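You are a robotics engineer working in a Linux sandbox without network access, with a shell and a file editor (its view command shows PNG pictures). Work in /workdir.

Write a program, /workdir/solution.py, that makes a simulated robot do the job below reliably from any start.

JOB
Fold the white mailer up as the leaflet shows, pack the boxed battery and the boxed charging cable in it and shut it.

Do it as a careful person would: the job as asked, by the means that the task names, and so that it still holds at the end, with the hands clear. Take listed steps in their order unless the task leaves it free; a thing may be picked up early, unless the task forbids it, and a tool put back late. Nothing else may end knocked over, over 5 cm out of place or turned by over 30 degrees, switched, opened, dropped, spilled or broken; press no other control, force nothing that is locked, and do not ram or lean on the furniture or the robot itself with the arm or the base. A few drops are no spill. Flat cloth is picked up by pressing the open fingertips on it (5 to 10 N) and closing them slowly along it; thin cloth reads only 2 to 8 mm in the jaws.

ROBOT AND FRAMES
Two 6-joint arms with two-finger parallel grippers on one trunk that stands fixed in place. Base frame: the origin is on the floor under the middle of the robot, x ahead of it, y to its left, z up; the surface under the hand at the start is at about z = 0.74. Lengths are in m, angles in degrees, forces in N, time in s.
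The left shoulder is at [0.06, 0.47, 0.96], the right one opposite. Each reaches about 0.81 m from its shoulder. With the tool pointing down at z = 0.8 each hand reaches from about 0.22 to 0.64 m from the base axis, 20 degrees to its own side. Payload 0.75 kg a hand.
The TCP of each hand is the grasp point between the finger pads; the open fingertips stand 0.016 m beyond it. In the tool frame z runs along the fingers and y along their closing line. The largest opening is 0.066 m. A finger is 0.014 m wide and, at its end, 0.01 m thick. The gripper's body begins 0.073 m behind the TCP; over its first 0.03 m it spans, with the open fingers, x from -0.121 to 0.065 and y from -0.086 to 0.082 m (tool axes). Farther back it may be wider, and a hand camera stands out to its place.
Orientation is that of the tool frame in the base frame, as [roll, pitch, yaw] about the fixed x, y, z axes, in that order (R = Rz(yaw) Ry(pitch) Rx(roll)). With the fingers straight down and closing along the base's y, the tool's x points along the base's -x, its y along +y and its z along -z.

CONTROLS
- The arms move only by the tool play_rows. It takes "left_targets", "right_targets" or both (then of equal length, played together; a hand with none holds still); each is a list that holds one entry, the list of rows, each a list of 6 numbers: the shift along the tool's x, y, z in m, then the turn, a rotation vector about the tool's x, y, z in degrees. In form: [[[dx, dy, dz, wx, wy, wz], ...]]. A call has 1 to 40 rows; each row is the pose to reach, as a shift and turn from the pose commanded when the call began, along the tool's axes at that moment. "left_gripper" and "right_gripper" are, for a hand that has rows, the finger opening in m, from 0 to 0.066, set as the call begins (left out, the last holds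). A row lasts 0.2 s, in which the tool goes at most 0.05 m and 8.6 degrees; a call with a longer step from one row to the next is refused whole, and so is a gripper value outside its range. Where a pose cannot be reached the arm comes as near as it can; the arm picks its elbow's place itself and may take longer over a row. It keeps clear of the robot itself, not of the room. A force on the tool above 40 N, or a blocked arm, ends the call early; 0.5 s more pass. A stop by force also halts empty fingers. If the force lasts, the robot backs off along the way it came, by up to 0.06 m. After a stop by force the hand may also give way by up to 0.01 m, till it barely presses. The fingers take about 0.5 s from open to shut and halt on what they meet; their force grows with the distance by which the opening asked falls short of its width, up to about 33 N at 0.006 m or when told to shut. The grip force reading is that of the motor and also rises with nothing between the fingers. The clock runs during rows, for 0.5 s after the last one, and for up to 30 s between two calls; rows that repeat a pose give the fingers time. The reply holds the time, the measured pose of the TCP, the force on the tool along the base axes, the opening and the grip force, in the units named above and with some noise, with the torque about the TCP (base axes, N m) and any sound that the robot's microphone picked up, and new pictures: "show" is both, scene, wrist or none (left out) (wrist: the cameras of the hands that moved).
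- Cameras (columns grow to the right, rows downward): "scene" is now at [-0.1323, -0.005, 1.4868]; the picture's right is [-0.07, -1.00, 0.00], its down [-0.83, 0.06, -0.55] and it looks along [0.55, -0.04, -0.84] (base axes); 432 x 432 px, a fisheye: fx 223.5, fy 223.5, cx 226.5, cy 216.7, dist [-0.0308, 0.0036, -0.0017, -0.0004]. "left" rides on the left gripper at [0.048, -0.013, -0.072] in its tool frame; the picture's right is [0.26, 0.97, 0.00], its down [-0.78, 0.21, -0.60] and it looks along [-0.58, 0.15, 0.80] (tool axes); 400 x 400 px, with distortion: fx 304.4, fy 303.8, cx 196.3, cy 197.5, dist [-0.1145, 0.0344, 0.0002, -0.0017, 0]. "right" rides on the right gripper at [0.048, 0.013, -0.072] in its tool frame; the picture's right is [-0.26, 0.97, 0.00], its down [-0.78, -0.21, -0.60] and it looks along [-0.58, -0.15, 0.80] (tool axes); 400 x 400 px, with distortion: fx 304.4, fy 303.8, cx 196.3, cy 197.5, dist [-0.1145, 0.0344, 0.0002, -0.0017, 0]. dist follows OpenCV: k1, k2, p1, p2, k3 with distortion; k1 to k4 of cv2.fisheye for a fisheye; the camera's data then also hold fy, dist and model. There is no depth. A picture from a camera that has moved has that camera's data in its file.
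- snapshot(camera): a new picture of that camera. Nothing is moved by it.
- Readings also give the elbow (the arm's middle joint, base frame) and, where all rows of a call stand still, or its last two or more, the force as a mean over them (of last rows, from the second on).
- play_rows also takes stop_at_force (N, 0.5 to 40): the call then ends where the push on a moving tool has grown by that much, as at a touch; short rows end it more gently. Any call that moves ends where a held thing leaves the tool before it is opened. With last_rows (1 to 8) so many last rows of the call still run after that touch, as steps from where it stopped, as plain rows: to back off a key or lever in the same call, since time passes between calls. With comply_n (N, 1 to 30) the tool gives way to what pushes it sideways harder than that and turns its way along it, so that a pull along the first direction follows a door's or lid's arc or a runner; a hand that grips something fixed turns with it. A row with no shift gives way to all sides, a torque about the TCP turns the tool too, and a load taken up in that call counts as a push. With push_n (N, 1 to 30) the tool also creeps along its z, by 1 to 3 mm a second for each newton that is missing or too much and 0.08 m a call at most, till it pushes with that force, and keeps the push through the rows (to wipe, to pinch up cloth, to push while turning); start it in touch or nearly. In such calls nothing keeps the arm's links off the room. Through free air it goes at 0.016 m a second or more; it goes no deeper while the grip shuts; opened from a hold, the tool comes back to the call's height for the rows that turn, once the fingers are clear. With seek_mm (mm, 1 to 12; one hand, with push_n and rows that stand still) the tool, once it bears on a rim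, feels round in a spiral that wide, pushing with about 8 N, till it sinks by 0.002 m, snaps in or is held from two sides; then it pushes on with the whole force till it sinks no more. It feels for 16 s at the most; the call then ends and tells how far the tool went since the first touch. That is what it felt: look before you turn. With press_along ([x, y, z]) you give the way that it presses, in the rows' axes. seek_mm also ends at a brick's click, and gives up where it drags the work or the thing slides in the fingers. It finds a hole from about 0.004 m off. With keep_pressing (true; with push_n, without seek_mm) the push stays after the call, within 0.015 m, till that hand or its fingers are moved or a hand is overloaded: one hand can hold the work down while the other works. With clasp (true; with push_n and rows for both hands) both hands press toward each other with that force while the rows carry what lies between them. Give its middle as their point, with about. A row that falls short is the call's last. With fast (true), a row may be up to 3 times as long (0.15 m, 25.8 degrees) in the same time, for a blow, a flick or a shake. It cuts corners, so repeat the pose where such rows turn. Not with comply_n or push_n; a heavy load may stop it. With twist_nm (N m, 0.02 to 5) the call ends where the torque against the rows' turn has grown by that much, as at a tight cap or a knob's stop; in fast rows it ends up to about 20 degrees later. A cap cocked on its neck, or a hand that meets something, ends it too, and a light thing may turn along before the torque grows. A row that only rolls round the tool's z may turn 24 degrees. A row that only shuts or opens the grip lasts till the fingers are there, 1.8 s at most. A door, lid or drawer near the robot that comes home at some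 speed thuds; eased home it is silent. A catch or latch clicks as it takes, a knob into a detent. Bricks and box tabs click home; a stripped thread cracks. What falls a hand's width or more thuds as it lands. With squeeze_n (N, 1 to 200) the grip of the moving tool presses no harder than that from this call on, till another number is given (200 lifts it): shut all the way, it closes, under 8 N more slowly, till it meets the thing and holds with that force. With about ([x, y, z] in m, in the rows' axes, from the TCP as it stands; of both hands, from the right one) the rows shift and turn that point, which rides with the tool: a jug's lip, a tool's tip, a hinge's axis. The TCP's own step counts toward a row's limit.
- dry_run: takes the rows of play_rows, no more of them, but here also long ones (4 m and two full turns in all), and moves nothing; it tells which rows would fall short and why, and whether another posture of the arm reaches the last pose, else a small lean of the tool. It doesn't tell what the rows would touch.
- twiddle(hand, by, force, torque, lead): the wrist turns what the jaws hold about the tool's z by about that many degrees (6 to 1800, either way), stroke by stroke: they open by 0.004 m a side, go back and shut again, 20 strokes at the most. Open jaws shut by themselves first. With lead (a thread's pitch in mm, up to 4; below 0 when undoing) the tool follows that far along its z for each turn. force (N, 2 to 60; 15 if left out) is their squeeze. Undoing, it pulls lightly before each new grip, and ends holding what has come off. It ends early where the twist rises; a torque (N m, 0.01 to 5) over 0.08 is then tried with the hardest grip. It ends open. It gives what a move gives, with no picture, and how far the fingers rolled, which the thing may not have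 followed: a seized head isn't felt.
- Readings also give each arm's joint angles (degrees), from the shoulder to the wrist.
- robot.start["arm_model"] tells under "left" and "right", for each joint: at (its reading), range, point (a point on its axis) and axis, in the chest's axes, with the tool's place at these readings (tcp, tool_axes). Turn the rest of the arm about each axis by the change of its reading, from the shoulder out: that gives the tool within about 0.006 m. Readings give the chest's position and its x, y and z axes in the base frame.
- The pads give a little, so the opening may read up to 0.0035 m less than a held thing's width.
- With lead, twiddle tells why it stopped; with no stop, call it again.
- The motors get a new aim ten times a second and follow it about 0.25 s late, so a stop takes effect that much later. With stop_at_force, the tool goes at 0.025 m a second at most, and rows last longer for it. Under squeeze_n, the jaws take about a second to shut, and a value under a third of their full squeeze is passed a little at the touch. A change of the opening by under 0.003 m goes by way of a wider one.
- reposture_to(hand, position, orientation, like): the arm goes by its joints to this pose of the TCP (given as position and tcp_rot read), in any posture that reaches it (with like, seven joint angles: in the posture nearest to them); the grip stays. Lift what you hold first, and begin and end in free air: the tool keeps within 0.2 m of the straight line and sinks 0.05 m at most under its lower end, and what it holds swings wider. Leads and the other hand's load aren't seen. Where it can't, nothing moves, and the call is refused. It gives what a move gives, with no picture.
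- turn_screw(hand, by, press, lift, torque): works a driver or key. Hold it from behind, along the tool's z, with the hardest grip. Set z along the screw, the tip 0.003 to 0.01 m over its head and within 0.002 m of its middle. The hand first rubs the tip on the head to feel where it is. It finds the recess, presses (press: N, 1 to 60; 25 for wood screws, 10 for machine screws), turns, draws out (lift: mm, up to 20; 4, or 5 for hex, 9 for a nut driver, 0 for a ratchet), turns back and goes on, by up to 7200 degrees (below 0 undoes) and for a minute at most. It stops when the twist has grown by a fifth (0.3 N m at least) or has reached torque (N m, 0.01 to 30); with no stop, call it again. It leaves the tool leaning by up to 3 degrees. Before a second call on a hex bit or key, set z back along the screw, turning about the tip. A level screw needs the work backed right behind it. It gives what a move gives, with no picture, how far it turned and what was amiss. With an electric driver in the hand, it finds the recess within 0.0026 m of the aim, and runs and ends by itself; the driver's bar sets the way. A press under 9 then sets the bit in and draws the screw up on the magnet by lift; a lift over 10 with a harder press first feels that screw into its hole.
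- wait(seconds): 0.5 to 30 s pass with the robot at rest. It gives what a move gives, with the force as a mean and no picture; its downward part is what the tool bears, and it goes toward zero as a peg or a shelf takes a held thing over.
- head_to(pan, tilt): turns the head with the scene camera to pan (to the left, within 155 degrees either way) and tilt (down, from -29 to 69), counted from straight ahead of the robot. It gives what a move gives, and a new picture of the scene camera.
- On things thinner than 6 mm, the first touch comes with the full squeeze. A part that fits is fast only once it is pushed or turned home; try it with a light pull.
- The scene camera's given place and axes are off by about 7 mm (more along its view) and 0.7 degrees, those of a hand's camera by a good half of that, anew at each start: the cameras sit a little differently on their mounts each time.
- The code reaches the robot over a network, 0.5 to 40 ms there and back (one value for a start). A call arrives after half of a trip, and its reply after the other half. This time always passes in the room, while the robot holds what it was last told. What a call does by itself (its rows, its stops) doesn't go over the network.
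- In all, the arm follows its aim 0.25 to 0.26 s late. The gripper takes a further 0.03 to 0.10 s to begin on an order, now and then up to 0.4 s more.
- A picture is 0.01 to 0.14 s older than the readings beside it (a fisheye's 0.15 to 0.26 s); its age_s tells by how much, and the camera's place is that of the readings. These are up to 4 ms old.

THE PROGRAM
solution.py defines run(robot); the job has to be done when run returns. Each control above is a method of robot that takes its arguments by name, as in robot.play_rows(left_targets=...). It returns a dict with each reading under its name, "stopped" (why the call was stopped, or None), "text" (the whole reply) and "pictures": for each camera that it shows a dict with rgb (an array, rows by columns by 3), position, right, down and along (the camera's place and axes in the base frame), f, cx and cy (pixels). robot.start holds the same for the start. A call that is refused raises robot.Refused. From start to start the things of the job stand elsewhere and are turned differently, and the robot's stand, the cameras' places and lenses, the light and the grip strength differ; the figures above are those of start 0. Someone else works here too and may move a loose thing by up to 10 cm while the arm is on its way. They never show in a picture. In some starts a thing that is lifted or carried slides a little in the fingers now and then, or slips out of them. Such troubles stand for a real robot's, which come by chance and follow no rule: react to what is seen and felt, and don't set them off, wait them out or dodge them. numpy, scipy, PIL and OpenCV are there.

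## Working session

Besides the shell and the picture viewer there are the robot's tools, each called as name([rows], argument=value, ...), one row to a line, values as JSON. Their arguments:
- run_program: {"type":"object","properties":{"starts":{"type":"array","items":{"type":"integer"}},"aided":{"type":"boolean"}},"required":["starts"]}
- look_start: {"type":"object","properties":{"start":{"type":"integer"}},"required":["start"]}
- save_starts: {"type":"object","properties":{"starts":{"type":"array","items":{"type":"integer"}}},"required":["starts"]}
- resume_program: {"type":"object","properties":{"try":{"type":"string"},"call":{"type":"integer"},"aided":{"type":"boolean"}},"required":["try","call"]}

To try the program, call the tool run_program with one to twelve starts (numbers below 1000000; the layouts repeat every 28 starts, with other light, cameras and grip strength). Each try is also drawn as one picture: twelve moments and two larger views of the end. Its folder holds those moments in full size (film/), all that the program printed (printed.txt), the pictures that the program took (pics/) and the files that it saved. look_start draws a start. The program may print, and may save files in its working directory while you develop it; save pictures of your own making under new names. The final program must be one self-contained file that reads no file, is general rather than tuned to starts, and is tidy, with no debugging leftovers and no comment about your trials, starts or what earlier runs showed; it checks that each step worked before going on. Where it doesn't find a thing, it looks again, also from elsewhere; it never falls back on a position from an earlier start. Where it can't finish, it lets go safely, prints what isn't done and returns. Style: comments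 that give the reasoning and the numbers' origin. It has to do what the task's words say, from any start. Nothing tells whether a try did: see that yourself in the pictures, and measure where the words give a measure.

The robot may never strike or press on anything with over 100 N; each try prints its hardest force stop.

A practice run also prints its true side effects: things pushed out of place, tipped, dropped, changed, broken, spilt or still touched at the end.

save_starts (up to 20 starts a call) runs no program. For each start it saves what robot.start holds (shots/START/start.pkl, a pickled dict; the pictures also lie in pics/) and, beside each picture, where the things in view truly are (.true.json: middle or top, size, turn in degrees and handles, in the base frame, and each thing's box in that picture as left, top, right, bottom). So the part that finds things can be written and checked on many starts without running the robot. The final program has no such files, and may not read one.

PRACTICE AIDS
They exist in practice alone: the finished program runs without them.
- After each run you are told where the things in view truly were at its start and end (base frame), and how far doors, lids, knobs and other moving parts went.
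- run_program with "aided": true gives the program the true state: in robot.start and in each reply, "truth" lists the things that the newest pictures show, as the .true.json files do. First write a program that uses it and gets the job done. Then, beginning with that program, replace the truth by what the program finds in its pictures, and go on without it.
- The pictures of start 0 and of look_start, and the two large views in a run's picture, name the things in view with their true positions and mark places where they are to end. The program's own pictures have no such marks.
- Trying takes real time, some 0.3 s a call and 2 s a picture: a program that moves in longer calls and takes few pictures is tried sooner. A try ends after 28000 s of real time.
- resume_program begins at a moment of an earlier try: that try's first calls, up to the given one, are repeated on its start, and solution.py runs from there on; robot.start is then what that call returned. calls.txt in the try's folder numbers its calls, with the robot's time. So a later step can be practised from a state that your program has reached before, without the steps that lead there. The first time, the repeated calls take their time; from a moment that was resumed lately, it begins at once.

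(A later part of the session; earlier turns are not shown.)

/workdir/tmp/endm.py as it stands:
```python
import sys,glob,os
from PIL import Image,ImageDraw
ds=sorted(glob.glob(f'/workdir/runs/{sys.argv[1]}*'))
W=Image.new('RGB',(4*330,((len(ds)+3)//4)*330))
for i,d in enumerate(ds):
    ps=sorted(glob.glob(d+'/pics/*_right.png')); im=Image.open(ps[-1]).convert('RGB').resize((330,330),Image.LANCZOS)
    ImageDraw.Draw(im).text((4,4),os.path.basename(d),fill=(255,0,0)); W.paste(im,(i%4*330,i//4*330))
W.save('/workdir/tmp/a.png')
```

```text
truly, parts that move: white mailer right inner wall turns from 90 (shut) to 0 (open) degrees: 0 at the start, 0 to 108.7 on the way, 89.5 at the end; white mailer right back ear turns from 90 (shut) to 0 (open) degrees: 0 at the start, -20.9 to 151.5 on the way, 89.4 at the end; white mailer right outer wall turns from 90 (shut) to 0 (open) degrees: -0 at the start, -3.8 to 90.5 on the way, 89.5 at the end; white mailer right lid wing turns from 90 (shut) to 0 (open) degrees: 0 at the start, 0 to 162.5 on the way, 95.1 at the end; white mailer left front ear turns from 90 (shut) to 0 (open) degrees: -0 at the start, -24.3 to 147.4 on the way, 89.5 at the end; white mailer left outer wall turns from 90 (shut) to 0 (open) degrees: -0 at the start, -0.8 to 90.5 on the way, 89.5 at the end; white mailer left wall top turns from 90 (shut) to 0 (open) degrees: 0 at the start, -0.1 to 103.3 on the way, 89.6 at the end; white mailer left inner wall turns from 90 (shut) to 0 (open) degrees: 0 at the start, 0 to 109.4 on the way, 89.7 at the end
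The mailer is folded, packed and shut.

start 609523: the program ran to its end; ended at 997 s after 398 calls; force stops 0; side effects: none; picture: runs/088_start609523/film.png
truly, at the start (base frame, m): white mailer middle [0.347, -0.059, 0.741], turned -66.0 degrees; boxed battery middle [0.391, -0.461, 0.748], turned 129.0 degrees; white mailer inside top [0.351, -0.058, 0.742], turned -66.0 degrees; boxed charging cable middle [0.289, 0.207, 0.749], turned -110.0 degrees; white mailer right inner wall middle [0.423, -0.225, 0.741], turned to 0.0 degrees (shut 90.0, open 0.0); white mailer right front ear middle [0.32, -0.195, 0.741], turned to -0.0 degrees (shut 90.0, open 0.0); white mailer right wall top middle [0.41, -0.197, 0.741], turned to 0.0 degrees (shut 90.0, open 0.0); white mailer left back ear middle [0.374, 0.076, 0.741], turned to 0.0 degrees (shut 90.0, open 0.0); white mailer right outer wall middle [0.397, -0.169, 0.741], turned to -0.0 degrees (shut 90.0, open 0.0); white mailer left outer wall middle [0.297, 0.05, 0.741], turned to -0.0 degrees (shut 90.0, open 0.0); white mailer left wall top middle [0.284, 0.078, 0.741], turned to 0.0 degrees (shut 90.0, open 0.0); white mailer left inner wall middle [0.272, 0.106, 0.741], turned to 0.0 degrees (shut 90.0, open 0.0); white mailer back wall middle [0.422, -0.025, 0.741], turned to -0.0 degrees (shut 90.0, open 0.0); white mailer left lid wing middle [0.454, 0.104, 0.741], turned to 0.0 degrees (shut 90.0, open 0.0); white mailer left front ear middle [0.227, 0.009, 0.741], turned to -0.0 degrees (shut 90.0, open 0.0); white mailer lid middle [0.496, 0.009, 0.741], turned to -0.0 degrees (shut 90.0, open 0.0)
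truly, at the end (base frame, m): white mailer middle [0.346, -0.005, 0.741], turned -88.0 degrees; boxed battery middle [0.35, -0.051, 0.75], turned -88.0 degrees; white mailer inside top [0.35, -0.005, 0.742], turned -88.0 degrees; boxed charging cable middle [0.348, 0.025, 0.751], turned 92.0 degrees; folded blue t-shirt middle [0.405, 0.496, 0.769], turned -89.0 degrees; folded blue t-shirt middle [0.411, 0.488, 0.749], turned -91.0 degrees; replacement screen middle [0.305, -0.583, 0.754], turned -90.0 degrees; pressure plate middle [0.465, -0.583, 0.757], turned -90.0 degrees; purple phone middle [0.305, -0.675, 0.757], turned -90.0 degrees; white mailer right wall top middle [0.349, -0.093, 0.799], turned to 89.5 degrees (shut 90.0, open 0.0); white mailer left wall top middle [0.343, 0.084, 0.799], turned to 90.9 degrees (shut 90.0, open 0.0); phone board middle [0.385, -0.675, 0.746], turned -90.0 degrees; white mailer right inner wall middle [0.349, -0.09, 0.771], turned to 89.8 degrees (shut 90.0, open 0.0); white mailer right lid wing middle [0.353, -0.085, 0.778], turned to 96.2 degrees (shut 90.0, open 0.0); white mailer left outer wall middle [0.343, 0.086, 0.77], turned to 89.5 degrees (shut 90.0, open 0.0); white mailer right back ear middle [0.381, -0.092, 0.77], turned to 89.4 degrees (shut 90.0, open 0.0)
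truly, parts that move: white mailer right inner wall turns from 90 (shut) to 0 (open) degrees: 0 at the start, 0 to 109 on the way, 89.8 at the end; white mailer right front ear turns from 90 (shut) to 0 (open) degrees: -0 at the start, -23.9 to 149.6 on the way, 89.5 at the end; white mailer right wall top turns from 90 (shut) to 0 (open) degrees: 0 at the start, -1.1 to 102.6 on the way, 89.5 at the end; white mailer left back ear turns from 90 (shut) to 0 (open) degrees: 0 at the start, -72.1 to 146.3 on the way, 89.4 at the end; white mailer right outer wall turns from 90 (shut) to 0 (open) degrees: -0 at the start, -3.9 to 90.5 on the way, 89.5 at the end; white mailer left outer wall turns from 90 (shut) to 0 (open) degrees: -0 at the start, -0 to 90.5 on the way, 89.5 at the end; white mailer left wall top turns from 90 (shut) to 0 (open) degrees: 0 at the start, -0.2 to 102.9 on the way, 90.9 at the end; white mailer left inner wall turns from 90 (shut) to 0 (open) degrees: 0 at the start, 0 to 103 on the way, 88.4 at the end
The mailer is folded, packed and shut.

start 553536: the program ran to its end; ended at 943 s after 374 calls; force stops 0; side effects: none; picture: runs/088_start553536/film.png
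truly, at the start (base frame, m): white mailer middle [0.288, 0.027, 0.741], turned -111.0 degrees; boxed battery middle [0.321, -0.374, 0.748], turned -117.0 degrees; white mailer inside top [0.292, 0.026, 0.742], turned -111.0 degrees; boxed charging cable middle [0.51, 0.336, 0.749], turned -18.0 degrees; white mailer right back ear middle [0.322, -0.107, 0.741], turned to 0.0 degrees (shut 90.0, open 0.0); white mailer left outer wall middle [0.332, 0.139, 0.741], turned to -0.0 degrees (shut 90.0, open 0.0); white mailer right lid wing middle [0.404, -0.13, 0.741], turned to 0.0 degrees (shut 90.0, open 0.0); white mailer left wall top middle [0.343, 0.168, 0.741], turned to 0.0 degrees (shut 90.0, open 0.0); white mailer right outer wall middle [0.244, -0.085, 0.741], turned to -0.0 degrees (shut 90.0, open 0.0); white mailer left back ear middle [0.404, 0.102, 0.741], turned to 0.0 degrees (shut 90.0, open 0.0); white mailer left inner wall middle [0.355, 0.197, 0.741], turned to 0.0 degrees (shut 90.0, open 0.0); white mailer left front ear middle [0.254, 0.161, 0.741], turned to -0.0 degrees (shut 90.0, open 0.0); white mailer back wall middle [0.365, -0.003, 0.741], turned to -0.0 degrees (shut 90.0, open 0.0); white mailer right inner wall middle [0.221, -0.142, 0.741], turned to 0.0 degrees (shut 90.0, open 0.0); white mailer lid middle [0.44, -0.033, 0.741], turned to -0.0 degrees (shut 90.0, open 0.0); white mailer front wall middle [0.211, 0.057, 0.741], turned to 0.0 degrees (shut 90.0, open 0.0)
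truly, at the end (base frame, m): white mailer middle [0.336, -0.002, 0.741], turned -87.0 degrees; boxed battery middle [0.339, -0.047, 0.75], turned 93.0 degrees; white mailer inside top [0.34, -0.002, 0.742], turned -87.0 degrees; boxed charging cable middle [0.335, 0.026, 0.751], turned 94.0 degrees; replacement screen middle [0.305, -0.483, 0.754], turned -90.0 degrees; purple phone middle [0.305, -0.575, 0.757], turned -90.0 degrees; pressure plate middle [0.465, -0.483, 0.757], turned -90.0 degrees; phone board middle [0.385, -0.575, 0.746], turned -90.0 degrees; folded blue t-shirt middle [0.405, 0.596, 0.769], turned -89.0 degrees; folded blue t-shirt middle [0.411, 0.588, 0.749], turned -91.0 degrees; foam pad middle [0.465, -0.575, 0.755], turned -90.0 degrees; bed pad middle [0.305, -0.667, 0.755], turned -90.0 degrees; white mailer right wall top middle [0.34, -0.091, 0.799], turned to 89.2 degrees (shut 90.0, open 0.0); white mailer left wall top middle [0.332, 0.087, 0.799], turned to 88.4 degrees (shut 90.0, open 0.0); end stop middle [0.43, -0.669, 0.76], turned -90.0 degrees; white mailer right inner wall middle [0.339, -0.088, 0.771], turned to 90.1 degrees (shut 90.0, open 0.0)
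truly, parts that move: white mailer right back ear turns from 90 (shut) to 0 (open) degrees: 0 at the start, -21.9 to 150.2 on the way, 89.4 at the end; white mailer left outer wall turns from 90 (shut) to 0 (open) degrees: -0 at the start, -0 to 90.5 on the way, 89.5 at the end; white mailer right lid wing turns from 90 (shut) to 0 (open) degrees: 0 at the start, 0 to 163.2 on the way, 95.2 at the end; white mailer left wall top turns from 90 (shut) to 0 (open) degrees: 0 at the start, 0 to 102.6 on the way, 88.4 at the end; white mailer right outer wall turns from 90 (shut) to 0 (open) degrees: -0 at the start, -3.6 to 90.5 on the way, 89.5 at the end; white mailer left back ear turns from 90 (shut) to 0 (open) degrees: 0 at the start, -72.1 to 144.8 on the way, 89.4 at the end; white mailer left inner wall turns from 90 (shut) to 0 (open) degrees: 0 at the start, 0 to 110 on the way, 90.9 at the end; white mailer left front ear turns from 90 (shut) to 0 (open) degrees: -0 at the start, -23.1 to 149.3 on the way, 89.5 at the end
The mailer is folded, packed and shut.

start 6772: the program ran to its end; ended at 988 s after 401 calls; force stops 0; side effects: none; picture: runs/088_start6772/film.png
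truly, at the start (base frame, m): white mailer middle [0.348, 0.028, 0.741], turned -78.0 degrees; boxed battery middle [0.385, -0.245, 0.748], turned -154.0 degrees; white mailer inside top [0.352, 0.029, 0.742], turned -78.0 degrees; boxed charging cable middle [0.332, 0.37, 0.749], turned 33.0 degrees; white mailer right inner wall middle [0.388, -0.15, 0.741], turned to 0.0 degrees (shut 90.0, open 0.0); white mailer right wall top middle [0.381, -0.12, 0.741], turned to 0.0 degrees (shut 90.0, open 0.0); white mailer right outer wall middle [0.374, -0.089, 0.741], turned to -0.0 degrees (shut 90.0, open 0.0); white mailer right back ear middle [0.452, -0.064, 0.741], turned to 0.0 degrees (shut 90.0, open 0.0); white mailer right front ear middle [0.294, -0.099, 0.741], turned to -0.0 degrees (shut 90.0, open 0.0); white mailer right lid wing middle [0.532, -0.038, 0.741], turned to 0.0 degrees (shut 90.0, open 0.0); white mailer back wall middle [0.429, 0.046, 0.741], turned to -0.0 degrees (shut 90.0, open 0.0); white mailer left inner wall middle [0.309, 0.206, 0.741], turned to 0.0 degrees (shut 90.0, open 0.0); white mailer left wall top middle [0.316, 0.175, 0.741], turned to 0.0 degrees (shut 90.0, open 0.0); white mailer front wall middle [0.268, 0.01, 0.741], turned to 0.0 degrees (shut 90.0, open 0.0); white mailer left outer wall middle [0.323, 0.145, 0.741], turned to -0.0 degrees (shut 90.0, open 0.0); white mailer left back ear middle [0.403, 0.154, 0.741], turned to 0.0 degrees (shut 90.0, open 0.0)
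truly, at the end (base frame, m): white mailer middle [0.343, 0.001, 0.741], turned -87.0 degrees; boxed battery middle [0.349, -0.046, 0.75], turned 94.0 degrees; white mailer inside top [0.347, 0.001, 0.742], turned -87.0 degrees; boxed charging cable middle [0.345, 0.03, 0.751], turned -87.0 degrees; replacement screen middle [0.305, -0.433, 0.754], turned -90.0 degrees; purple phone middle [0.305, -0.525, 0.757], turned -90.0 degrees; pressure plate middle [0.465, -0.433, 0.757], turned -90.0 degrees; phone board middle [0.385, -0.525, 0.746], turned -90.0 degrees; foam pad middle [0.465, -0.525, 0.755], turned -90.0 degrees; bed pad middle [0.305, -0.617, 0.755], turned -90.0 degrees; folded blue t-shirt middle [0.405, 0.646, 0.769], turned -89.0 degrees; end stop middle [0.43, -0.619, 0.76], turned -90.0 degrees; folded blue t-shirt middle [0.411, 0.638, 0.749], turned -91.0 degrees; white mailer right wall top middle [0.348, -0.087, 0.799], turned to 89.3 degrees (shut 90.0, open 0.0); white mailer left wall top middle [0.339, 0.09, 0.799], turned to 90.1 degrees (shut 90.0, open 0.0); end stop middle [0.498, -0.619, 0.76], turned -90.0 degrees
truly, parts that move: white mailer right inner wall turns from 90 (shut) to 0 (open) degrees: 0 at the start, 0 to 107.9 on the way, 90 at the end; white mailer right wall top turns from 90 (shut) to 0 (open) degrees: 0 at the start, -1 to 102.7 on the way, 89.3 at the end; white mailer right outer wall turns from 90 (shut) to 0 (open) degrees: -0 at the start, -4.2 to 90.5 on the way, 89.5 at the end; white mailer right back ear turns from 90 (shut) to 0 (open) degrees: 0 at the start, -18.2 to 150.2 on the way, 89.4 at the end; white mailer right front ear turns from 90 (shut) to 0 (open) degrees: -0 at the start, -24.7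 to 151.5 on the way, 89.5 at the end; white mailer right lid wing turns from 90 (shut) to 0 (open) degrees: 0 at the start, 0 to 160.9 on the way, 94 at the end; white mailer back wall turns from 90 (shut) to 0 (open) degrees: -0 at the start, -0.1 to 100.4 on the way, 86 at the end; white mailer left inner wall turns from 90 (shut) to 0 (open) degrees: 0 at the start, 0 to 105.3 on the way, 89.2 at the end
The mailer is folded, packed and shut.

start 620605: the program ran to its end; ended at 933 s after 367 calls; force stops 0; side effects: none; picture: runs/088_start620605/film.png
truly, at the start (base frame, m): white mailer middle [0.335, 0.02, 0.741], turned -86.0 degrees; boxed battery middle [0.378, -0.295, 0.748], turned -40.0 degrees; white mailer inside top [0.339, 0.02, 0.742], turned -86.0 degrees; boxed charging cable middle [0.254, 0.341, 0.749], turned 105.0 degrees; white mailer left inner wall middle [0.324, 0.202, 0.741], turned to 0.0 degrees (shut 90.0, open 0.0); white mailer left wall top middle [0.326, 0.171, 0.741], turned to 0.0 degrees (shut 90.0, open 0.0); white mailer left back ear middle [0.409, 0.137, 0.741], turned to 0.0 degrees (shut 90.0, open 0.0); white mailer left outer wall middle [0.328, 0.14, 0.741], turned to -0.0 degrees (shut 90.0, open 0.0); white mailer right wall top middle [0.345, -0.131, 0.741], turned to 0.0 degrees (shut 90.0, open 0.0); white mailer right inner wall middle [0.347, -0.162, 0.741], turned to 0.0 degrees (shut 90.0, open 0.0); white mailer right outer wall middle [0.343, -0.1, 0.741], turned to -0.0 degrees (shut 90.0, open 0.0); white mailer right front ear middle [0.262, -0.097, 0.741], turned to -0.0 degrees (shut 90.0, open 0.0); white mailer left lid wing middle [0.494, 0.134, 0.741], turned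 to 0.0 degrees (shut 90.0, open 0.0); white mailer left front ear middle [0.248, 0.126, 0.741], turned to -0.0 degrees (shut 90.0, open 0.0); white mailer right back ear middle [0.423, -0.087, 0.741], turned to 0.0 degrees (shut 90.0, open 0.0); white mailer back wall middle [0.418, 0.025, 0.741], turned to -0.0 degrees (shut 90.0, open 0.0)
truly, at the end (base frame, m): white mailer middle [0.334, -0.001, 0.741], turned -87.0 degrees; boxed battery middle [0.341, -0.047, 0.75], turned 98.0 degrees; white mailer inside top [0.338, 0.0, 0.742], turned -87.0 degrees; boxed charging cable middle [0.334, 0.027, 0.751], turned -87.0 degrees; replacement screen middle [0.305, -0.483, 0.754], turned -90.0 degrees; purple phone middle [0.305, -0.575, 0.757], turned -90.0 degrees; pressure plate middle [0.465, -0.483, 0.757], turned -90.0 degrees; phone board middle [0.385, -0.575, 0.746], turned -90.0 degrees; folded blue t-shirt middle [0.405, 0.596, 0.769], turned -89.0 degrees; folded blue t-shirt middle [0.411, 0.588, 0.749], turned -91.0 degrees; foam pad middle [0.465, -0.575, 0.755], turned -90.0 degrees; bed pad middle [0.305, -0.667, 0.755], turned -90.0 degrees; white mailer left wall top middle [0.33, 0.088, 0.799], turned to 88.3 degrees (shut 90.0, open 0.0); white mailer right wall top middle [0.339, -0.089, 0.799], turned to 89.7 degrees (shut 90.0, open 0.0); end stop middle [0.43, -0.669, 0.76], turned -90.0 degrees; white mailer left outer wall middle [0.33, 0.09, 0.77], turned to 89.5 degrees (shut 90.0, open 0.0)
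truly, parts that move: white mailer left inner wall turns from 90 (shut) to 0 (open) degrees: 0 at the start, 0 to 109.6 on the way, 91 at the end; white mailer left wall top turns from 90 (shut) to 0 (open) degrees: 0 at the start, -0.1 to 102.1 on the way, 88.3 at the end; white mailer left back ear turns from 90 (shut) to 0 (open) degrees: 0 at the start, -72.3 to 145.3 on the way, 89.4 at the end; white mailer left outer wall turns from 90 (shut) to 0 (open) degrees: -0 at the start, -0.4 to 90.5 on the way, 89.5 at the end; white mailer right wall top turns from 90 (shut) to 0 (open) degrees: 0 at the start, -1.1 to 102.6 on the way, 89.7 at the end; white mailer right inner wall turns from 90 (shut) to 0 (open) degrees: 0 at the start, 0 to 105.1 on the way, 89.6 at the end; white mailer right outer wall turns from 90 (shut) to 0 (open) degrees: -0 at the start, -3.9 to 90.5 on the way, 89.5 at the end; white mailer right front ear turns from 90 (shut) to 0 (open) degrees: -0 at the start, -23.3 to 147.2 on the way, 89.5 at the end
The mailer is folded, packed and shut.

start 121690: the program ran to its end; ended at 989 s after 404 calls; force stops 0; side effects: none; picture: runs/088_start121690/film.png
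truly, at the start (base frame, m): white mailer middle [0.365, 0.01, 0.741], turned -100.0 degrees; boxed battery middle [0.45, -0.31, 0.748], turned -30.0 degrees; white mailer inside top [0.369, 0.009, 0.742], turned -100.0 degrees; boxed charging cable middle [0.344, 0.289, 0.749], turned 66.0 degrees; white mailer left front ear middle [0.304, 0.134, 0.741], turned to -0.0 degrees (shut 90.0, open 0.0); white mailer right wall top middle [0.34, -0.139, 0.741], turned to 0.0 degrees (shut 90.0, open 0.0); white mailer right inner wall middle [0.335, -0.17, 0.741], turned to 0.0 degrees (shut 90.0, open 0.0); white mailer right outer wall middle [0.345, -0.108, 0.741], turned to -0.0 degrees (shut 90.0, open 0.0); white mailer left outer wall middle [0.385, 0.128, 0.741], turned to -0.0 degrees (shut 90.0, open 0.0); white mailer left wall top middle [0.391, 0.159, 0.741], turned to 0.0 degrees (shut 90.0, open 0.0); white mailer right front ear middle [0.267, -0.087, 0.741], turned to -0.0 degrees (shut 90.0, open 0.0); white mailer left inner wall middle [0.396, 0.189, 0.741], turned to 0.0 degrees (shut 90.0, open 0.0); white mailer right back ear middle [0.427, -0.114, 0.741], turned to 0.0 degrees (shut 90.0, open 0.0); white mailer front wall middle [0.284, 0.024, 0.741], turned to 0.0 degrees (shut 90.0, open 0.0); white mailer left back ear middle [0.464, 0.107, 0.741], turned to 0.0 degrees (shut 90.0, open 0.0); white mailer back wall middle [0.447, -0.004, 0.741], turned to -0.0 degrees (shut 90.0, open 0.0)
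truly, at the end (base frame, m): white mailer middle [0.354, -0.005, 0.741], turned -90.0 degrees; boxed battery middle [0.357, -0.052, 0.75], turned 91.0 degrees; white mailer inside top [0.358, -0.005, 0.742], turned -90.0 degrees; boxed charging cable middle [0.357, 0.023, 0.751], turned -89.0 degrees; replacement screen middle [0.355, -0.483, 0.754], turned -90.0 degrees; purple phone middle [0.355, -0.575, 0.757], turned -90.0 degrees; phone board middle [0.435, -0.575, 0.746], turned -90.0 degrees; pressure plate middle [0.515, -0.483, 0.757], turned -90.0 degrees; folded blue t-shirt middle [0.455, 0.596, 0.769], turned -89.0 degrees; folded blue t-shirt middle [0.461, 0.588, 0.749], turned -91.0 degrees; bed pad middle [0.355, -0.667, 0.755], turned -90.0 degrees; white mailer right wall top middle [0.355, -0.094, 0.799], turned to 90.0 degrees (shut 90.0, open 0.0); foam pad middle [0.515, -0.575, 0.755], turned -90.0 degrees; white mailer left wall top middle [0.354, 0.083, 0.799], turned to 89.9 degrees (shut 90.0, open 0.0); white mailer right inner wall middle [0.355, -0.091, 0.771], turned to 89.3 degrees (shut 90.0, open 0.0); white mailer right lid wing middle [0.358, -0.086, 0.778], turned to 94.7 degrees (shut 90.0, open 0.0)
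truly, parts that move: white mailer left front ear turns from 90 (shut) to 0 (open) degrees: -0 at the start, -22.9 to 150.3 on the way, 89.5 at the end; white mailer right wall top turns from 90 (shut) to 0 (open) degrees: 0 at the start, -0.7 to 103.4 on the way, 90 at the end; white mailer right inner wall turns from 90 (shut) to 0 (open) degrees: 0 at the start, 0 to 109.4 on the way, 89.3 at the end; white mailer right outer wall turns from 90 (shut) to 0 (open) degrees: -0 at the start, -3.3 to 90.5 on the way, 89.5 at the end; white mailer left outer wall turns from 90 (shut) to 0 (open) degrees: -0 at the start, -0 to 90.6 on the way, 89.5 at the end; white mailer left wall top turns from 90 (shut) to 0 (open) degrees: 0 at the start, -0.1 to 103.5 on the way, 89.9 at the end; white mailer right front ear turns from 90 (shut) to 0 (open) degrees: -0 at the start, -22.9 to 149.6 on the way, 89.5 at the end; white mailer left inner wall turns from 90 (shut) to 0 (open) degrees: 0 at the start, 0 to 104.8 on the way, 89.4 at the end
The mailer is folded, packed and shut.

start 569334: the program ran to its end; ended at 1012 s after 400 calls; force stops 0; side effects: none; picture: runs/088_start569334/film.png
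truly, at the start (base frame, m): white mailer middle [0.405, -0.083, 0.741], turned -123.0 degrees; boxed battery middle [0.5, -0.357, 0.748], turned 164.0 degrees; white mailer inside top [0.408, -0.085, 0.742], turned -123.0 degrees; boxed charging cable middle [0.536, 0.292, 0.749], turned 81.0 degrees; white mailer right outer wall middle [0.339, -0.184, 0.741], turned to -0.0 degrees (shut 90.0, open 0.0); white mailer right wall top middle [0.323, -0.21, 0.741], turned to 0.0 degrees (shut 90.0, open 0.0); white mailer right back ear middle [0.412, -0.221, 0.741], turned to 0.0 degrees (shut 90.0, open 0.0); white mailer right inner wall middle [0.306, -0.236, 0.741], turned to 0.0 degrees (shut 90.0, open 0.0); white mailer right front ear middle [0.276, -0.133, 0.741], turned to -0.0 degrees (shut 90.0, open 0.0); white mailer back wall middle [0.474, -0.128, 0.741], turned to -0.0 degrees (shut 90.0, open 0.0); white mailer right lid wing middle [0.487, -0.26, 0.741], turned to 0.0 degrees (shut 90.0, open 0.0); white mailer left front ear middle [0.397, 0.055, 0.741], turned to -0.0 degrees (shut 90.0, open 0.0); white mailer front wall middle [0.336, -0.039, 0.741], turned to 0.0 degrees (shut 90.0, open 0.0); white mailer lid middle [0.542, -0.172, 0.741], turned to -0.0 degrees (shut 90.0, open 0.0); white mailer left wall top middle [0.487, 0.044, 0.741], turned to 0.0 degrees (shut 90.0, open 0.0); white mailer left outer wall middle [0.47, 0.018, 0.741], turned to -0.0 degrees (shut 90.0, open 0.0)
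truly, at the end (base frame, m): white mailer middle [0.341, -0.009, 0.741], turned -90.0 degrees; boxed battery middle [0.343, -0.054, 0.75], turned -91.0 degrees; white mailer inside top [0.345, -0.009, 0.742], turned -90.0 degrees; boxed charging cable middle [0.342, 0.019, 0.751], turned -90.0 degrees; replacement screen middle [0.355, -0.533, 0.754], turned -90.0 degrees; folded blue t-shirt middle [0.455, 0.546, 0.769], turned -89.0 degrees; folded blue t-shirt middle [0.461, 0.538, 0.749], turned -91.0 degrees; purple phone middle [0.355, -0.625, 0.757], turned -90.0 degrees; pressure plate middle [0.515, -0.533, 0.757], turned -90.0 degrees; phone board middle [0.435, -0.625, 0.746], turned -90.0 degrees; white mailer right wall top middle [0.342, -0.097, 0.799], turned to 90.1 degrees (shut 90.0, open 0.0); white mailer left wall top middle [0.341, 0.08, 0.799], turned to 89.0 degrees (shut 90.0, open 0.0); white mailer right inner wall middle [0.342, -0.094, 0.771], turned to 89.2 degrees (shut 90.0, open 0.0); white mailer right lid wing middle [0.346, -0.089, 0.777], turned to 95.9 degrees (shut 90.0, open 0.0); white mailer right back ear middle [0.374, -0.097, 0.77], turned to 89.4 degrees (shut 90.0, open 0.0); white mailer left outer wall middle [0.341, 0.082, 0.77], turned to 89.5 degrees (shut 90.0, open 0.0)
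truly, parts that move: white mailer right outer wall turns from 90 (shut) to 0 (open) degrees: -0 at the start, -4.2 to 90.5 on the way, 89.5 at the end; white mailer right wall top turns from 90 (shut) to 0 (open) degrees: 0 at the start, -0.5 to 102.5 on the way, 90.1 at the end; white mailer right back ear turns from 90 (shut) to 0 (open) degrees: 0 at the start, -19.9 to 148.6 on the way, 89.4 at the end; white mailer right inner wall turns from 90 (shut) to 0 (open) degrees: 0 at the start, 0 to 108.9 on the way, 89.2 at the end; white mailer right front ear turns from 90 (shut) to 0 (open) degrees: -0 at the start, -20.3 to 150 on the way, 89.5 at the end; white mailer back wall turns from 90 (shut) to 0 (open) degrees: -0 at the start, -0.1 to 102.1 on the way, 85.8 at the end; white mailer right lid wing turns from 90 (shut) to 0 (open) degrees: 0 at the start, 0 to 163.9 on the way, 95.9 at the end; white mailer left front ear turns from 90 (shut) to 0 (open) degrees: -0 at the start, -20.3 to 149.8 on the way, 89.5 at the end
The mailer is folded, packed and shut.

start 652633: the program ran to its end; ended at 961 s after 384 calls; force stops 0; side effects: none; picture: runs/088_start652633/film.png
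truly, at the start (base frame, m): white mailer middle [0.35, 0.007, 0.741], turned -124.0 degrees; boxed battery middle [0.399, -0.312, 0.748], turned 23.0 degrees; white mailer inside top [0.353, 0.005, 0.742], turned -124.0 degrees; boxed charging cable middle [0.253, 0.338, 0.749], turned -25.0 degrees; white mailer right back ear middle [0.354, -0.131, 0.741], turned to 0.0 degrees (shut 90.0, open 0.0); white mailer right wall top middle [0.265, -0.118, 0.741], turned to 0.0 degrees (shut 90.0, open 0.0); white mailer right outer wall middle [0.283, -0.092, 0.741], turned to -0.0 degrees (shut 90.0, open 0.0); white mailer right inner wall middle [0.248, -0.144, 0.741], turned to 0.0 degrees (shut 90.0, open 0.0); white mailer left front ear middle [0.345, 0.145, 0.741], turned to -0.0 degrees (shut 90.0, open 0.0); white mailer right lid wing middle [0.429, -0.171, 0.741], turned to 0.0 degrees (shut 90.0, open 0.0); white mailer front wall middle [0.281, 0.053, 0.741], turned to 0.0 degrees (shut 90.0, open 0.0); white mailer left outer wall middle [0.416, 0.107, 0.741], turned to -0.0 degrees (shut 90.0, open 0.0); white mailer back wall middle [0.418, -0.039, 0.741], turned to -0.0 degrees (shut 90.0, open 0.0); white mailer left wall top middle [0.434, 0.133, 0.741], turned to 0.0 degrees (shut 90.0, open 0.0); white mailer right front ear middle [0.22, -0.041, 0.741], turned to -0.0 degrees (shut 90.0, open 0.0); white mailer left inner wall middle [0.451, 0.159, 0.741], turned to 0.0 degrees (shut 90.0, open 0.0)
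truly, at the end (base frame, m): white mailer middle [0.332, 0.001, 0.741], turned -90.0 degrees; boxed battery middle [0.335, -0.045, 0.75], turned -88.0 degrees; white mailer inside top [0.336, 0.001, 0.742], turned -90.0 degrees; boxed charging cable middle [0.335, 0.027, 0.751], turned 91.0 degrees; replacement screen middle [0.305, -0.483, 0.754], turned -90.0 degrees; purple phone middle [0.305, -0.575, 0.757], turned -90.0 degrees; pressure plate middle [0.465, -0.483, 0.757], turned -90.0 degrees; folded blue t-shirt middle [0.405, 0.596, 0.769], turned -89.0 degrees; phone board middle [0.385, -0.575, 0.746], turned -90.0 degrees; folded blue t-shirt middle [0.411, 0.588, 0.749], turned -91.0 degrees; foam pad middle [0.465, -0.575, 0.755], turned -90.0 degrees; bed pad middle [0.305, -0.667, 0.755], turned -90.0 degrees; white mailer right wall top middle [0.333, -0.088, 0.799], turned to 89.2 degrees (shut 90.0, open 0.0); white mailer left wall top middle [0.331, 0.09, 0.799], turned to 88.8 degrees (shut 90.0, open 0.0); end stop middle [0.43, -0.669, 0.76], turned -90.0 degrees; white mailer left outer wall middle [0.331, 0.092, 0.77], turned to 89.5 degrees (shut 90.0, open 0.0)
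truly, parts that move: white mailer right back ear turns from 90 (shut) to 0 (open) degrees: 0 at the start, -18.7 to 146.7 on the way, 89.4 at the end; white mailer right wall top turns from 90 (shut) to 0 (open) degrees: 0 at the start, -0.6 to 102.4 on the way, 89.2 at the end; white mailer right outer wall turns from 90 (shut) to 0 (open) degrees: -0 at the start, -4.5 to 90.5 on the way, 89.5 at the end; white mailer right inner wall turns from 90 (shut) to 0 (open) degrees: 0 at the start, 0 to 108.6 on the way, 90.1 at the end; white mailer left front ear turns from 90 (shut) to 0 (open) degrees: -0 at the start, -22.6 to 147.8 on the way, 89.5 at the end; white mailer right lid wing turns from 90 (shut) to 0 (open) degrees: 0 at the start, 0 to 158.8 on the way, 92.9 at the end; white mailer front wall turns from 90 (shut) to 0 (open) degrees: 0 at the start, 0 to 147.5 on the way, 89.8 at the end; white mailer left outer wall turns from 90 (shut) to 0 (open) degrees: -0 at the start, -0.4 to 90.5 on the way, 89.5 at the end
The mailer is folded, packed and shut.

start 562211: the program ran to its end; ended at 998 s after 405 calls; force stops 0; side effects: none; picture: runs/088_start562211/film.png
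truly, at the start (base frame, m): white mailer middle [0.291, -0.075, 0.741], turned -104.0 degrees; boxed battery middle [0.419, -0.438, 0.748], turned -130.0 degrees; white mailer inside top [0.295, -0.075, 0.742], turned -104.0 degrees; boxed charging cable middle [0.36, 0.237, 0.749], turned 159.0 degrees; white mailer right lid wing middle [0.427, -0.215, 0.741], turned to 0.0 degrees (shut 90.0, open 0.0); white mailer right back ear middle [0.343, -0.202, 0.741], turned to 0.0 degrees (shut 90.0, open 0.0); white mailer right inner wall middle [0.248, -0.251, 0.741], turned to 0.0 degrees (shut 90.0, open 0.0); white mailer right outer wall middle [0.262, -0.191, 0.741], turned to -0.0 degrees (shut 90.0, open 0.0); white mailer left wall top middle [0.326, 0.072, 0.741], turned to 0.0 degrees (shut 90.0, open 0.0); white mailer left front ear middle [0.238, 0.053, 0.741], turned to -0.0 degrees (shut 90.0, open 0.0); white mailer left outer wall middle [0.319, 0.042, 0.741], turned to -0.0 degrees (shut 90.0, open 0.0); white mailer left inner wall middle [0.334, 0.102, 0.741], turned to 0.0 degrees (shut 90.0, open 0.0); white mailer lid middle [0.45, -0.113, 0.741], turned to -0.0 degrees (shut 90.0, open 0.0); pressure plate middle [0.465, -0.583, 0.757], turned -90.0 degrees; white mailer left back ear middle [0.396, 0.015, 0.741], turned to 0.0 degrees (shut 90.0, open 0.0); white mailer tuck flap middle [0.526, -0.132, 0.741], turned to -0.0 degrees (shut 90.0, open 0.0)
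truly, at the end (base frame, m): white mailer middle [0.335, -0.011, 0.741], turned -86.0 degrees; boxed battery middle [0.338, -0.056, 0.75], turned 93.0 degrees; white mailer inside top [0.339, -0.011, 0.742], turned -86.0 degrees; boxed charging cable middle [0.332, 0.019, 0.751], turned -86.0 degrees; folded blue t-shirt middle [0.405, 0.496, 0.769], turned -89.0 degrees; folded blue t-shirt middle [0.411, 0.488, 0.749], turned -91.0 degrees; replacement screen middle [0.305, -0.583, 0.754], turned -90.0 degrees; pressure plate middle [0.465, -0.583, 0.757], turned -90.0 degrees; white mailer right wall top middle [0.342, -0.099, 0.799], turned to 88.4 degrees (shut 90.0, open 0.0); purple phone middle [0.305, -0.675, 0.757], turned -90.0 degrees; phone board middle [0.385, -0.675, 0.746], turned -90.0 degrees; white mailer left wall top middle [0.328, 0.078, 0.799], turned to 89.0 degrees (shut 90.0, open 0.0); white mailer right inner wall middle [0.342, -0.096, 0.771], turned to 90.9 degrees (shut 90.0, open 0.0); white mailer right lid wing middle [0.345, -0.091, 0.777], turned to 93.9 degrees (shut 90.0, open 0.0); white mailer right back ear middle [0.374, -0.097, 0.77], turned to 89.4 degrees (shut 90.0, open 0.0); white mailer left outer wall middle [0.328, 0.08, 0.77], turned to 89.5 degrees (shut 90.0, open 0.0)
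truly, parts that move: white mailer right lid wing turns from 90 (shut) to 0 (open) degrees: 0 at the start, 0 to 160.4 on the way, 93.9 at the end; white mailer right back ear turns from 90 (shut) to 0 (open) degrees: 0 at the start, -18.2 to 150.3 on the way, 89.4 at the end; white mailer right inner wall turns from 90 (shut) to 0 (open) degrees: 0 at the start, 0 to 108.3 on the way, 90.9 at the end; white mailer right outer wall turns from 90 (shut) to 0 (open) degrees: -0 at the start, -4 to 90.5 on the way, 89.5 at the end; white mailer left wall top turns from 90 (shut) to 0 (open) degrees: 0 at the start, 0 to 103.1 on the way, 89 at the end; white mailer left front ear turns from 90 (shut) to 0 (open) degrees: -0 at the start, -27.5 to 149.5 on the way, 89.5 at the end; white mailer left outer wall turns from 90 (shut) to 0 (open) degrees: -0 at the start, -0.1 to 90.5 on the way, 89.5 at the end; white mailer left inner wall turns from 90 (shut) to 0 (open) degrees: 0 at the start, 0 to 105.4 on the way, 90.3 at the end
The mailer is folded, packed and shut.

start 882753: the program ran to its end; ended at 1023 s after 418 calls; force stops 0; side effects: none; picture: runs/088_start882753/film.png
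truly, at the start (base frame, m): white mailer middle [0.344, 0.032, 0.741], turned -62.0 degrees; boxed battery middle [0.293, -0.271, 0.748], turned -18.0 degrees; white mailer inside top [0.347, 0.034, 0.742], turned -62.0 degrees; boxed charging cable middle [0.287, 0.382, 0.749], turned 111.0 degrees; white mailer left back ear middle [0.363, 0.169, 0.741], turned to 0.0 degrees (shut 90.0, open 0.0); white mailer left wall top middle [0.273, 0.166, 0.741], turned to 0.0 degrees (shut 90.0, open 0.0); white mailer left lid wing middle [0.442, 0.201, 0.741], turned to 0.0 degrees (shut 90.0, open 0.0); white mailer left inner wall middle [0.259, 0.193, 0.741], turned to 0.0 degrees (shut 90.0, open 0.0); white mailer left outer wall middle [0.288, 0.138, 0.741], turned to -0.0 degrees (shut 90.0, open 0.0); white mailer back wall middle [0.417, 0.071, 0.741], turned to -0.0 degrees (shut 90.0, open 0.0); white mailer lid middle [0.489, 0.108, 0.741], turned to -0.0 degrees (shut 90.0, open 0.0); white mailer left front ear middle [0.22, 0.093, 0.741], turned to -0.0 degrees (shut 90.0, open 0.0); white mailer front wall middle [0.271, -0.006, 0.741], turned to 0.0 degrees (shut 90.0, open 0.0); white mailer right front ear middle [0.324, -0.104, 0.741], turned to -0.0 degrees (shut 90.0, open 0.0); white mailer tuck flap middle [0.558, 0.145, 0.741], turned to -0.0 degrees (shut 90.0, open 0.0); white mailer right outer wall middle [0.4, -0.074, 0.741], turned to -0.0 degrees (shut 90.0, open 0.0)
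truly, at the end (base frame, m): white mailer middle [0.342, -0.004, 0.741], turned -86.0 degrees; boxed battery middle [0.348, -0.054, 0.75], turned 94.0 degrees; white mailer inside top [0.346, -0.004, 0.742], turned -86.0 degrees; boxed charging cable middle [0.344, 0.022, 0.751], turned -86.0 degrees; replacement screen middle [0.305, -0.433, 0.754], turned -90.0 degrees; purple phone middle [0.305, -0.525, 0.757], turned -90.0 degrees; phone board middle [0.385, -0.525, 0.746], turned -90.0 degrees; pressure plate middle [0.465, -0.433, 0.757], turned -90.0 degrees; foam pad middle [0.465, -0.525, 0.755], turned -90.0 degrees; bed pad middle [0.305, -0.617, 0.755], turned -90.0 degrees; folded blue t-shirt middle [0.405, 0.646, 0.769], turned -89.0 degrees; end stop middle [0.43, -0.619, 0.76], turned -90.0 degrees; folded blue t-shirt middle [0.411, 0.638, 0.749], turned -91.0 degrees; white mailer right wall top middle [0.347, -0.093, 0.799], turned to 89.4 degrees (shut 90.0, open 0.0); white mailer left wall top middle [0.336, 0.085, 0.799], turned to 89.9 degrees (shut 90.0, open 0.0); white mailer right inner wall middle [0.347, -0.09, 0.771], turned to 89.9 degrees (shut 90.0, open 0.0)
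truly, parts that move: white mailer left back ear turns from 90 (shut) to 0 (open) degrees: 0 at the start, -72.5 to 147.4 on the way, 89.4 at the end; white mailer left wall top turns from 90 (shut) to 0 (open) degrees: 0 at the start, -0.1 to 103.3 on the way, 89.9 at the end; white mailer left lid wing turns from 90 (shut) to 0 (open) degrees: 0 at the start, 0 to 163.4 on the way, 95.8 at the end; white mailer left inner wall turns from 90 (shut) to 0 (open) degrees: 0 at the start, 0 to 108.5 on the way, 89.4 at the end; white mailer left outer wall turns from 90 (shut) to 0 (open) degrees: -0 at the start, -0 to 90.6 on the way, 89.5 at the end; white mailer back wall turns from 90 (shut) to 0 (open) degrees: -0 at the start, -0.1 to 101.6 on the way, 86 at the end; white mailer lid turns from 90 (shut) to 0 (open) degrees: -0 at the start, -2.3 to 94 on the way, 94 at the end; white mailer left front ear turns from 90 (shut) to 0 (open) degrees: -0 at the start, -27.7 to 149.2 on the way, 89.5 at the end
The mailer is folded, packed and shut.
```

```bash
cd /workdir; python3 tmp/endm.py 088; cmp solution.py solution_088.py && echo same; sed -n 75,269p m/pack.py; for d in runs/088*; do echo "$(basename $d) waits $(grep -c wait $d/calls.txt) repost $(grep -c repost $d/calls.txt) head $(grep -c head_to $d/calls.txt) L $(ls $d/pics/*left.png | wc -l) R $(ls $d/pics/*right.png | wc -l) | $(cat $d/printed.txt | tr '\n' ' ')"; done
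```

```text
same
    open table. One that stands on its edge is drawn crosswise, which lays it flat."""
    h, inside = item.hand, in_tray(job, item)
    if inside:
        # The card slides on the table more easily than the box does on the card, so the other hand holds the mailer.
        job.park(h)
        hold_front(job, -h, 58)
        corners, (low, high) = corners_in_mailer(job, item), FREE_FLOOR + [[6], [-6]]
        way = mailer_pose(job.place)[:3, :2] @ (np.maximum(low - corners.min(0), 0) + np.minimum(high - corners.max(0), 0))
    else:
        way = 70 * unit([job.home[0] + 50 - item.place[0], -280 * h - item.place[1], 0])
    if item.standing:
        across = mailer_pose(item.place)[:3, 0]
        way = 40 * across * np.sign(across @ way or across[1] * h)
    top = grasp[:3, 3] + Z * (item.size[0 if item.standing else 2] - GRASP[2, 3])

    def merit(T):
        return min(min(job.room(h, P, 0, job.cloud()), job.room(h, P, 0) - 20)
                   for P in (T, shifted(T, way), shifted(T, Z * 50)))
    leans = [(side, back, spin) for side in (0, 12, 28) for back in (-12, -25, 10, 22) for spin in (-90, 0, 90)]
    T = max((pose(top + Z * tip_reach(R, Z), R) for R in (turn(Z * job.place[2]) @ tilt(h, *lean) for lean in leans)), key=merit)
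    job.travel(h, shifted(T, Z * 50), 0)
    job.rig.move({h: [shifted(T, Z * 8), T]}, step=8)
    job.rig.press(h, -4 * Z)
    # Under the friction the soft arm trails its aim by up to 6 mm.
    job.rig.move({h: shifted(T, way + 6 * unit(way))}, step=4, rest=3)
    job.let_go(h, Z * 50)
    audit(job, 'packed', h)
    if inside:
        unpinch(job, -h)


def holds(job, item):
    """Whether the shut jaws read the box's width; the pads give by up to 3.5 mm."""
    return job.rig.arm[item.hand].opening == 0 and abs(job.rig.width(item.hand) - item.size[0]) < 4


def release(job, item, opening=WIDEST):
    job.rig.grip({item.hand: opening}, squeeze_n=200)
    job.let_go(item.hand, Z * 45)


def take(job, item, T, opening):
    """Grips a box, lifts it and tells whether it is held. It is carried low, so that it would not fall far if it
    slipped."""
    rig, h = job.rig, item.hand
    job.travel(h, shifted(T, Z * 60), opening)
    item.taken = T
    # The box may have been moved meanwhile. A finger that lands on it stays 11 mm too high, and shutting would then tip the
    # box up. Going down by 4 mm at a time shows that while the finger still presses lightly.
    for z in (8, 4, 0):
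        rig.move({h: shifted(T, Z * z)}, step=8)
        if rig.tip(h)[2, 3] > T[2, 3] + z + 3.5:
            break
    else:
        rig.grip({h: 0}, squeeze_n=25)
    say('width', item.name, rig.width(h))
    if holds(job, item):
        skew = wrap(np.degrees(np.arctan2(T[1, 1], T[0, 1])) - 180 - item.place[2], 180)
        item.place, item.grasp = None, pose(R=turn(Z * skew)) @ GRASP
        rig.move({h: shifted(T, Z * (28 if opening == WIDEST else 80))}, step=8)
    if not holds(job, item):
        release(job, item, opening)
    return holds(job, item)


def pick(job, item):
    """Finds a box and takes it, unless it turns out to lie in the mailer. Look-alikes are ruled out by the closer view, and
    a box that lies too near the platform or a wall, or stands on its edge, is first moved."""
    ruled_out = []
    for _ in range(7):
        job.park(*HANDS)
        sight_item(job, item, ruled_out)
        T = hover(job, item)
        if T is None:
            ruled_out, item.place = ruled_out + [item.place] if len(ruled_out) < 2 else [], None
            continue
        if lies_inside(job, item):
            return
        h, walls = item.hand, job.cloud()[job.cloud()[:, 2] > TABLE + 5]
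        openings = [wide for wide in (WIDEST, item.size[0] + 7)
                    if np.min([hand_distance(T, w, walls) for w in (wide, item.size[0])], initial=9) > 0]
        if item.standing or not openings or job.room(h, T, WIDEST) < (20 if item.place[0] < 300 else 0):
            draw(job, item, T)
        elif take(job, item, T, openings[0]):
            return
    raise Failed(f'the {item.name} could not be picked up')


def work_area(job):
    """Points that the blank passes on its way to its working place, and those of the fingers that lift the side flaps."""
    blank = np.concatenate(list(PANEL_POINTS.values()))
    fingers = [(h * x, y, 0) for h in HANDS for x in (225, 245) for y in (-25, -8, 10)]
    return np.concatenate([apply(mailer_pose(p), blank) for p in np.linspace(job.place, job.home, 5)]
                          + [apply(mailer_pose(job.home), fingers)])


def free_spot(job, item):
    """The nearest place on the box's own side with 75 mm of bare wood around it, outside the work area."""
    xs, ys = np.arange(0, 850, 4), np.arange(-550, 550, 4)
    wood = np.uint8(card_map(job.scene(), xs, ys) < -0.3)
    own = apply(mailer_pose(item.place), item.corners[:4] * 1.35)
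    cv2.fillPoly(wood, [np.int32((own[:, :2] - [xs[0], ys[0]])[:, ::-1] / 4)], 1)
    wood = cv2.morphologyEx(wood, cv2.MORPH_CLOSE, np.ones((3, 3)))
    for x, y, _ in work_area(job):
        cv2.circle(wood, (int((y - ys[0]) / 4), int((x - xs[0]) / 4)), 3, 0, -1)
    room = 4 * cv2.distanceTransform(wood, cv2.DIST_L2, 5)
    merit = np.minimum(room, 75) - 0.1 * np.hypot(xs[:, None] - item.place[0], ys - item.place[1])
    merit[~np.outer((xs > 290) & (xs < 520), -item.hand * ys > 200)] = -np.inf
    i, j = np.unravel_index(merit.argmax(), merit.shape)
    say('spot', item.name, xs[i], ys[j], room[i, j])
    return np.array([xs[i], ys[j], -90.])


def clear_way(job):
    """Sets aside any box that lies within 14 mm of the work area, so that the blank doesn't shove it along."""
    for item in job.items:
        if item.packed:
            continue
        for _ in range(4):
            job.park(*HANDS)
            sight_item(job, item)
            local = abs(apply(inv(mailer_pose(item.place)), work_area(job))[:, :2]) - item.size[:2] / 2
            if np.hypot(*np.maximum(local, 0).T).min() > 14 or in_tray(job, item):
                break
            spot = free_spot(job, item)
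            pick(job, item)
            h = item.hand
            T = grasp_at(job, h, spot)
            job.travel(h, shifted(T, Z * 28))
            job.rig.move({h: T}, step=8)
            release(job, item)
            item.place = spot
        else:
            raise Failed(f'the {item.name} stays in the way')


def put_in(job, item):
    """Lays the held box crosswise in the mailer. The hand has room only within 27 mm of the middle, so the first box is
    then pushed to its end. The second goes beside it or, if that leaves no room, on top: both together are 34 mm high."""
    rig, h = job.rig, item.hand
    others = [corners_in_mailer(job, other)[:, 0] for other in job.items if other.packed]
    x, item.level = h * 24, 0
    if others:
        end = np.sign(others[0].mean())
        x = -27 * end
        # The inner finger reaches 10 mm past the mailer's middle, which a 52 mm box leaves free from 36 mm on.
        if (end * others[0]).min() < 2 or abs(others[0].mean()) < 36:
            x, item.level = np.clip(others[0].mean(), -24, 24), job.items[0].size[2]
    floor = CARD + item.level
    T, beside = shifted(item.grasp, [x, 2.5, floor]), shifted(item.grasp, [h * 190, -18, 0])
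    job.travel(h, job.world(shifted(beside, Z * 30)))
    if not holds(job, item):
        return release(job, item)
    # 82 mm clears the 58 mm wall.
    job.move({h: [shifted(beside, Z * 82), shifted(T, [0, -6, 82 - floor])]}, step=20)
    slip = item.slip(rig.view(h), rig.tip(h) @ inv(item.grasp)) if holds(job, item) else None
    # A box that hangs askew is set down beside the mailer to be taken anew; a small slip is made up for.
    if slip is None or abs(slip[1]) > 15 or abs(slip[3]) > 20:
        job.move({h: [shifted(beside, Z * z) for z in ((82, 22, 4) if holds(job, item) else (82,))]}, step=15)
        return release(job, item)
    T = pose([x, 2.5 - slip[1], floor + max(0, -slip[2])], turn(Z * -slip[5])) @ item.grasp
    job.move({h: [shifted(T, Z * 60), shifted(T, Z * 8), T]}, step=7)
    rig.grip({h: item.size[0] + 7}, squeeze_n=200)
    job.move({h: shifted(T, [0, -3, 26])}, step=7)
    if not others:
        # The shut fingers go down beside the box's middle and push it till it is 46 mm from the mailer's.
        rig.grip({h: 0})
        T = shifted(GRASP, [h * 13, 2.5, floor])
        job.move({h: [shifted(T, [-h * back, y, z]) for back, y, z in ((35, -3, 26), (35, 0, 2), (0, 0, 2), (5, 0, 4))]}, step=6)
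    job.move({h: shifted(T, [0, -10, 95])})


def seen_inside(job, item):
    """Looks for the box in the mailer; once it has been carried, with the other hand's camera too."""
    for h in (item.hand, -item.hand):
        job.park(-h)
        if item.measure(job.look(h), job.place) is not None:
            return lies_inside(job, item)
        if item.taken is None:
            break
    item.place = None
    return False


def pack(job, item):
    """Takes the box and puts it in until it is seen inside. One that was lost on the way is looked for again."""
    for _ in range(6):
        if not seen_inside(job, item):
            pick(job, item)
        if lies_inside(job, item):
            item.packed = True
            audit(job, 'packed', item.hand)
            return
        put_in(job, item)
    raise Failed(f'the {item.name} did not get into the mailer')
088_start120072 waits 13 repost 3 head 1 L 27 R 23 | The mailer is folded, packed and shut. 
088_start121690 waits 13 repost 6 head 1 L 27 R 23 | The mailer is folded, packed and shut. 
088_start267915 waits 13 repost 4 head 1 L 26 R 24 | The mailer is folded, packed and shut. 
088_start484675 waits 13 repost 2 head 1 L 25 R 22 | The mailer is folded, packed and shut. 
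088_start553536 waits 13 repost 5 head 1 L 27 R 22 | The mailer is folded, packed and shut. 
088_start562211 waits 13 repost 5 head 1 L 29 R 23 | The mailer is folded, packed and shut. 
088_start569334 waits 13 repost 7 head 1 L 27 R 23 | The mailer is folded, packed and shut. 
088_start609523 waits 13 repost 2 head 1 L 27 R 23 | The mailer is folded, packed and shut. 
088_start620605 waits 13 repost 4 head 1 L 25 R 22 | The mailer is folded, packed and shut. 
088_start652633 waits 13 repost 4 head 1 L 27 R 22 | The mailer is folded, packed and shut. 
088_start6772 waits 13 repost 4 head 1 L 26 R 24 | The mailer is folded, packed and shut. 
088_start882753 waits 13 repost 6 head 1 L 26 R 25 | The mailer is folded, packed and shut. 
```

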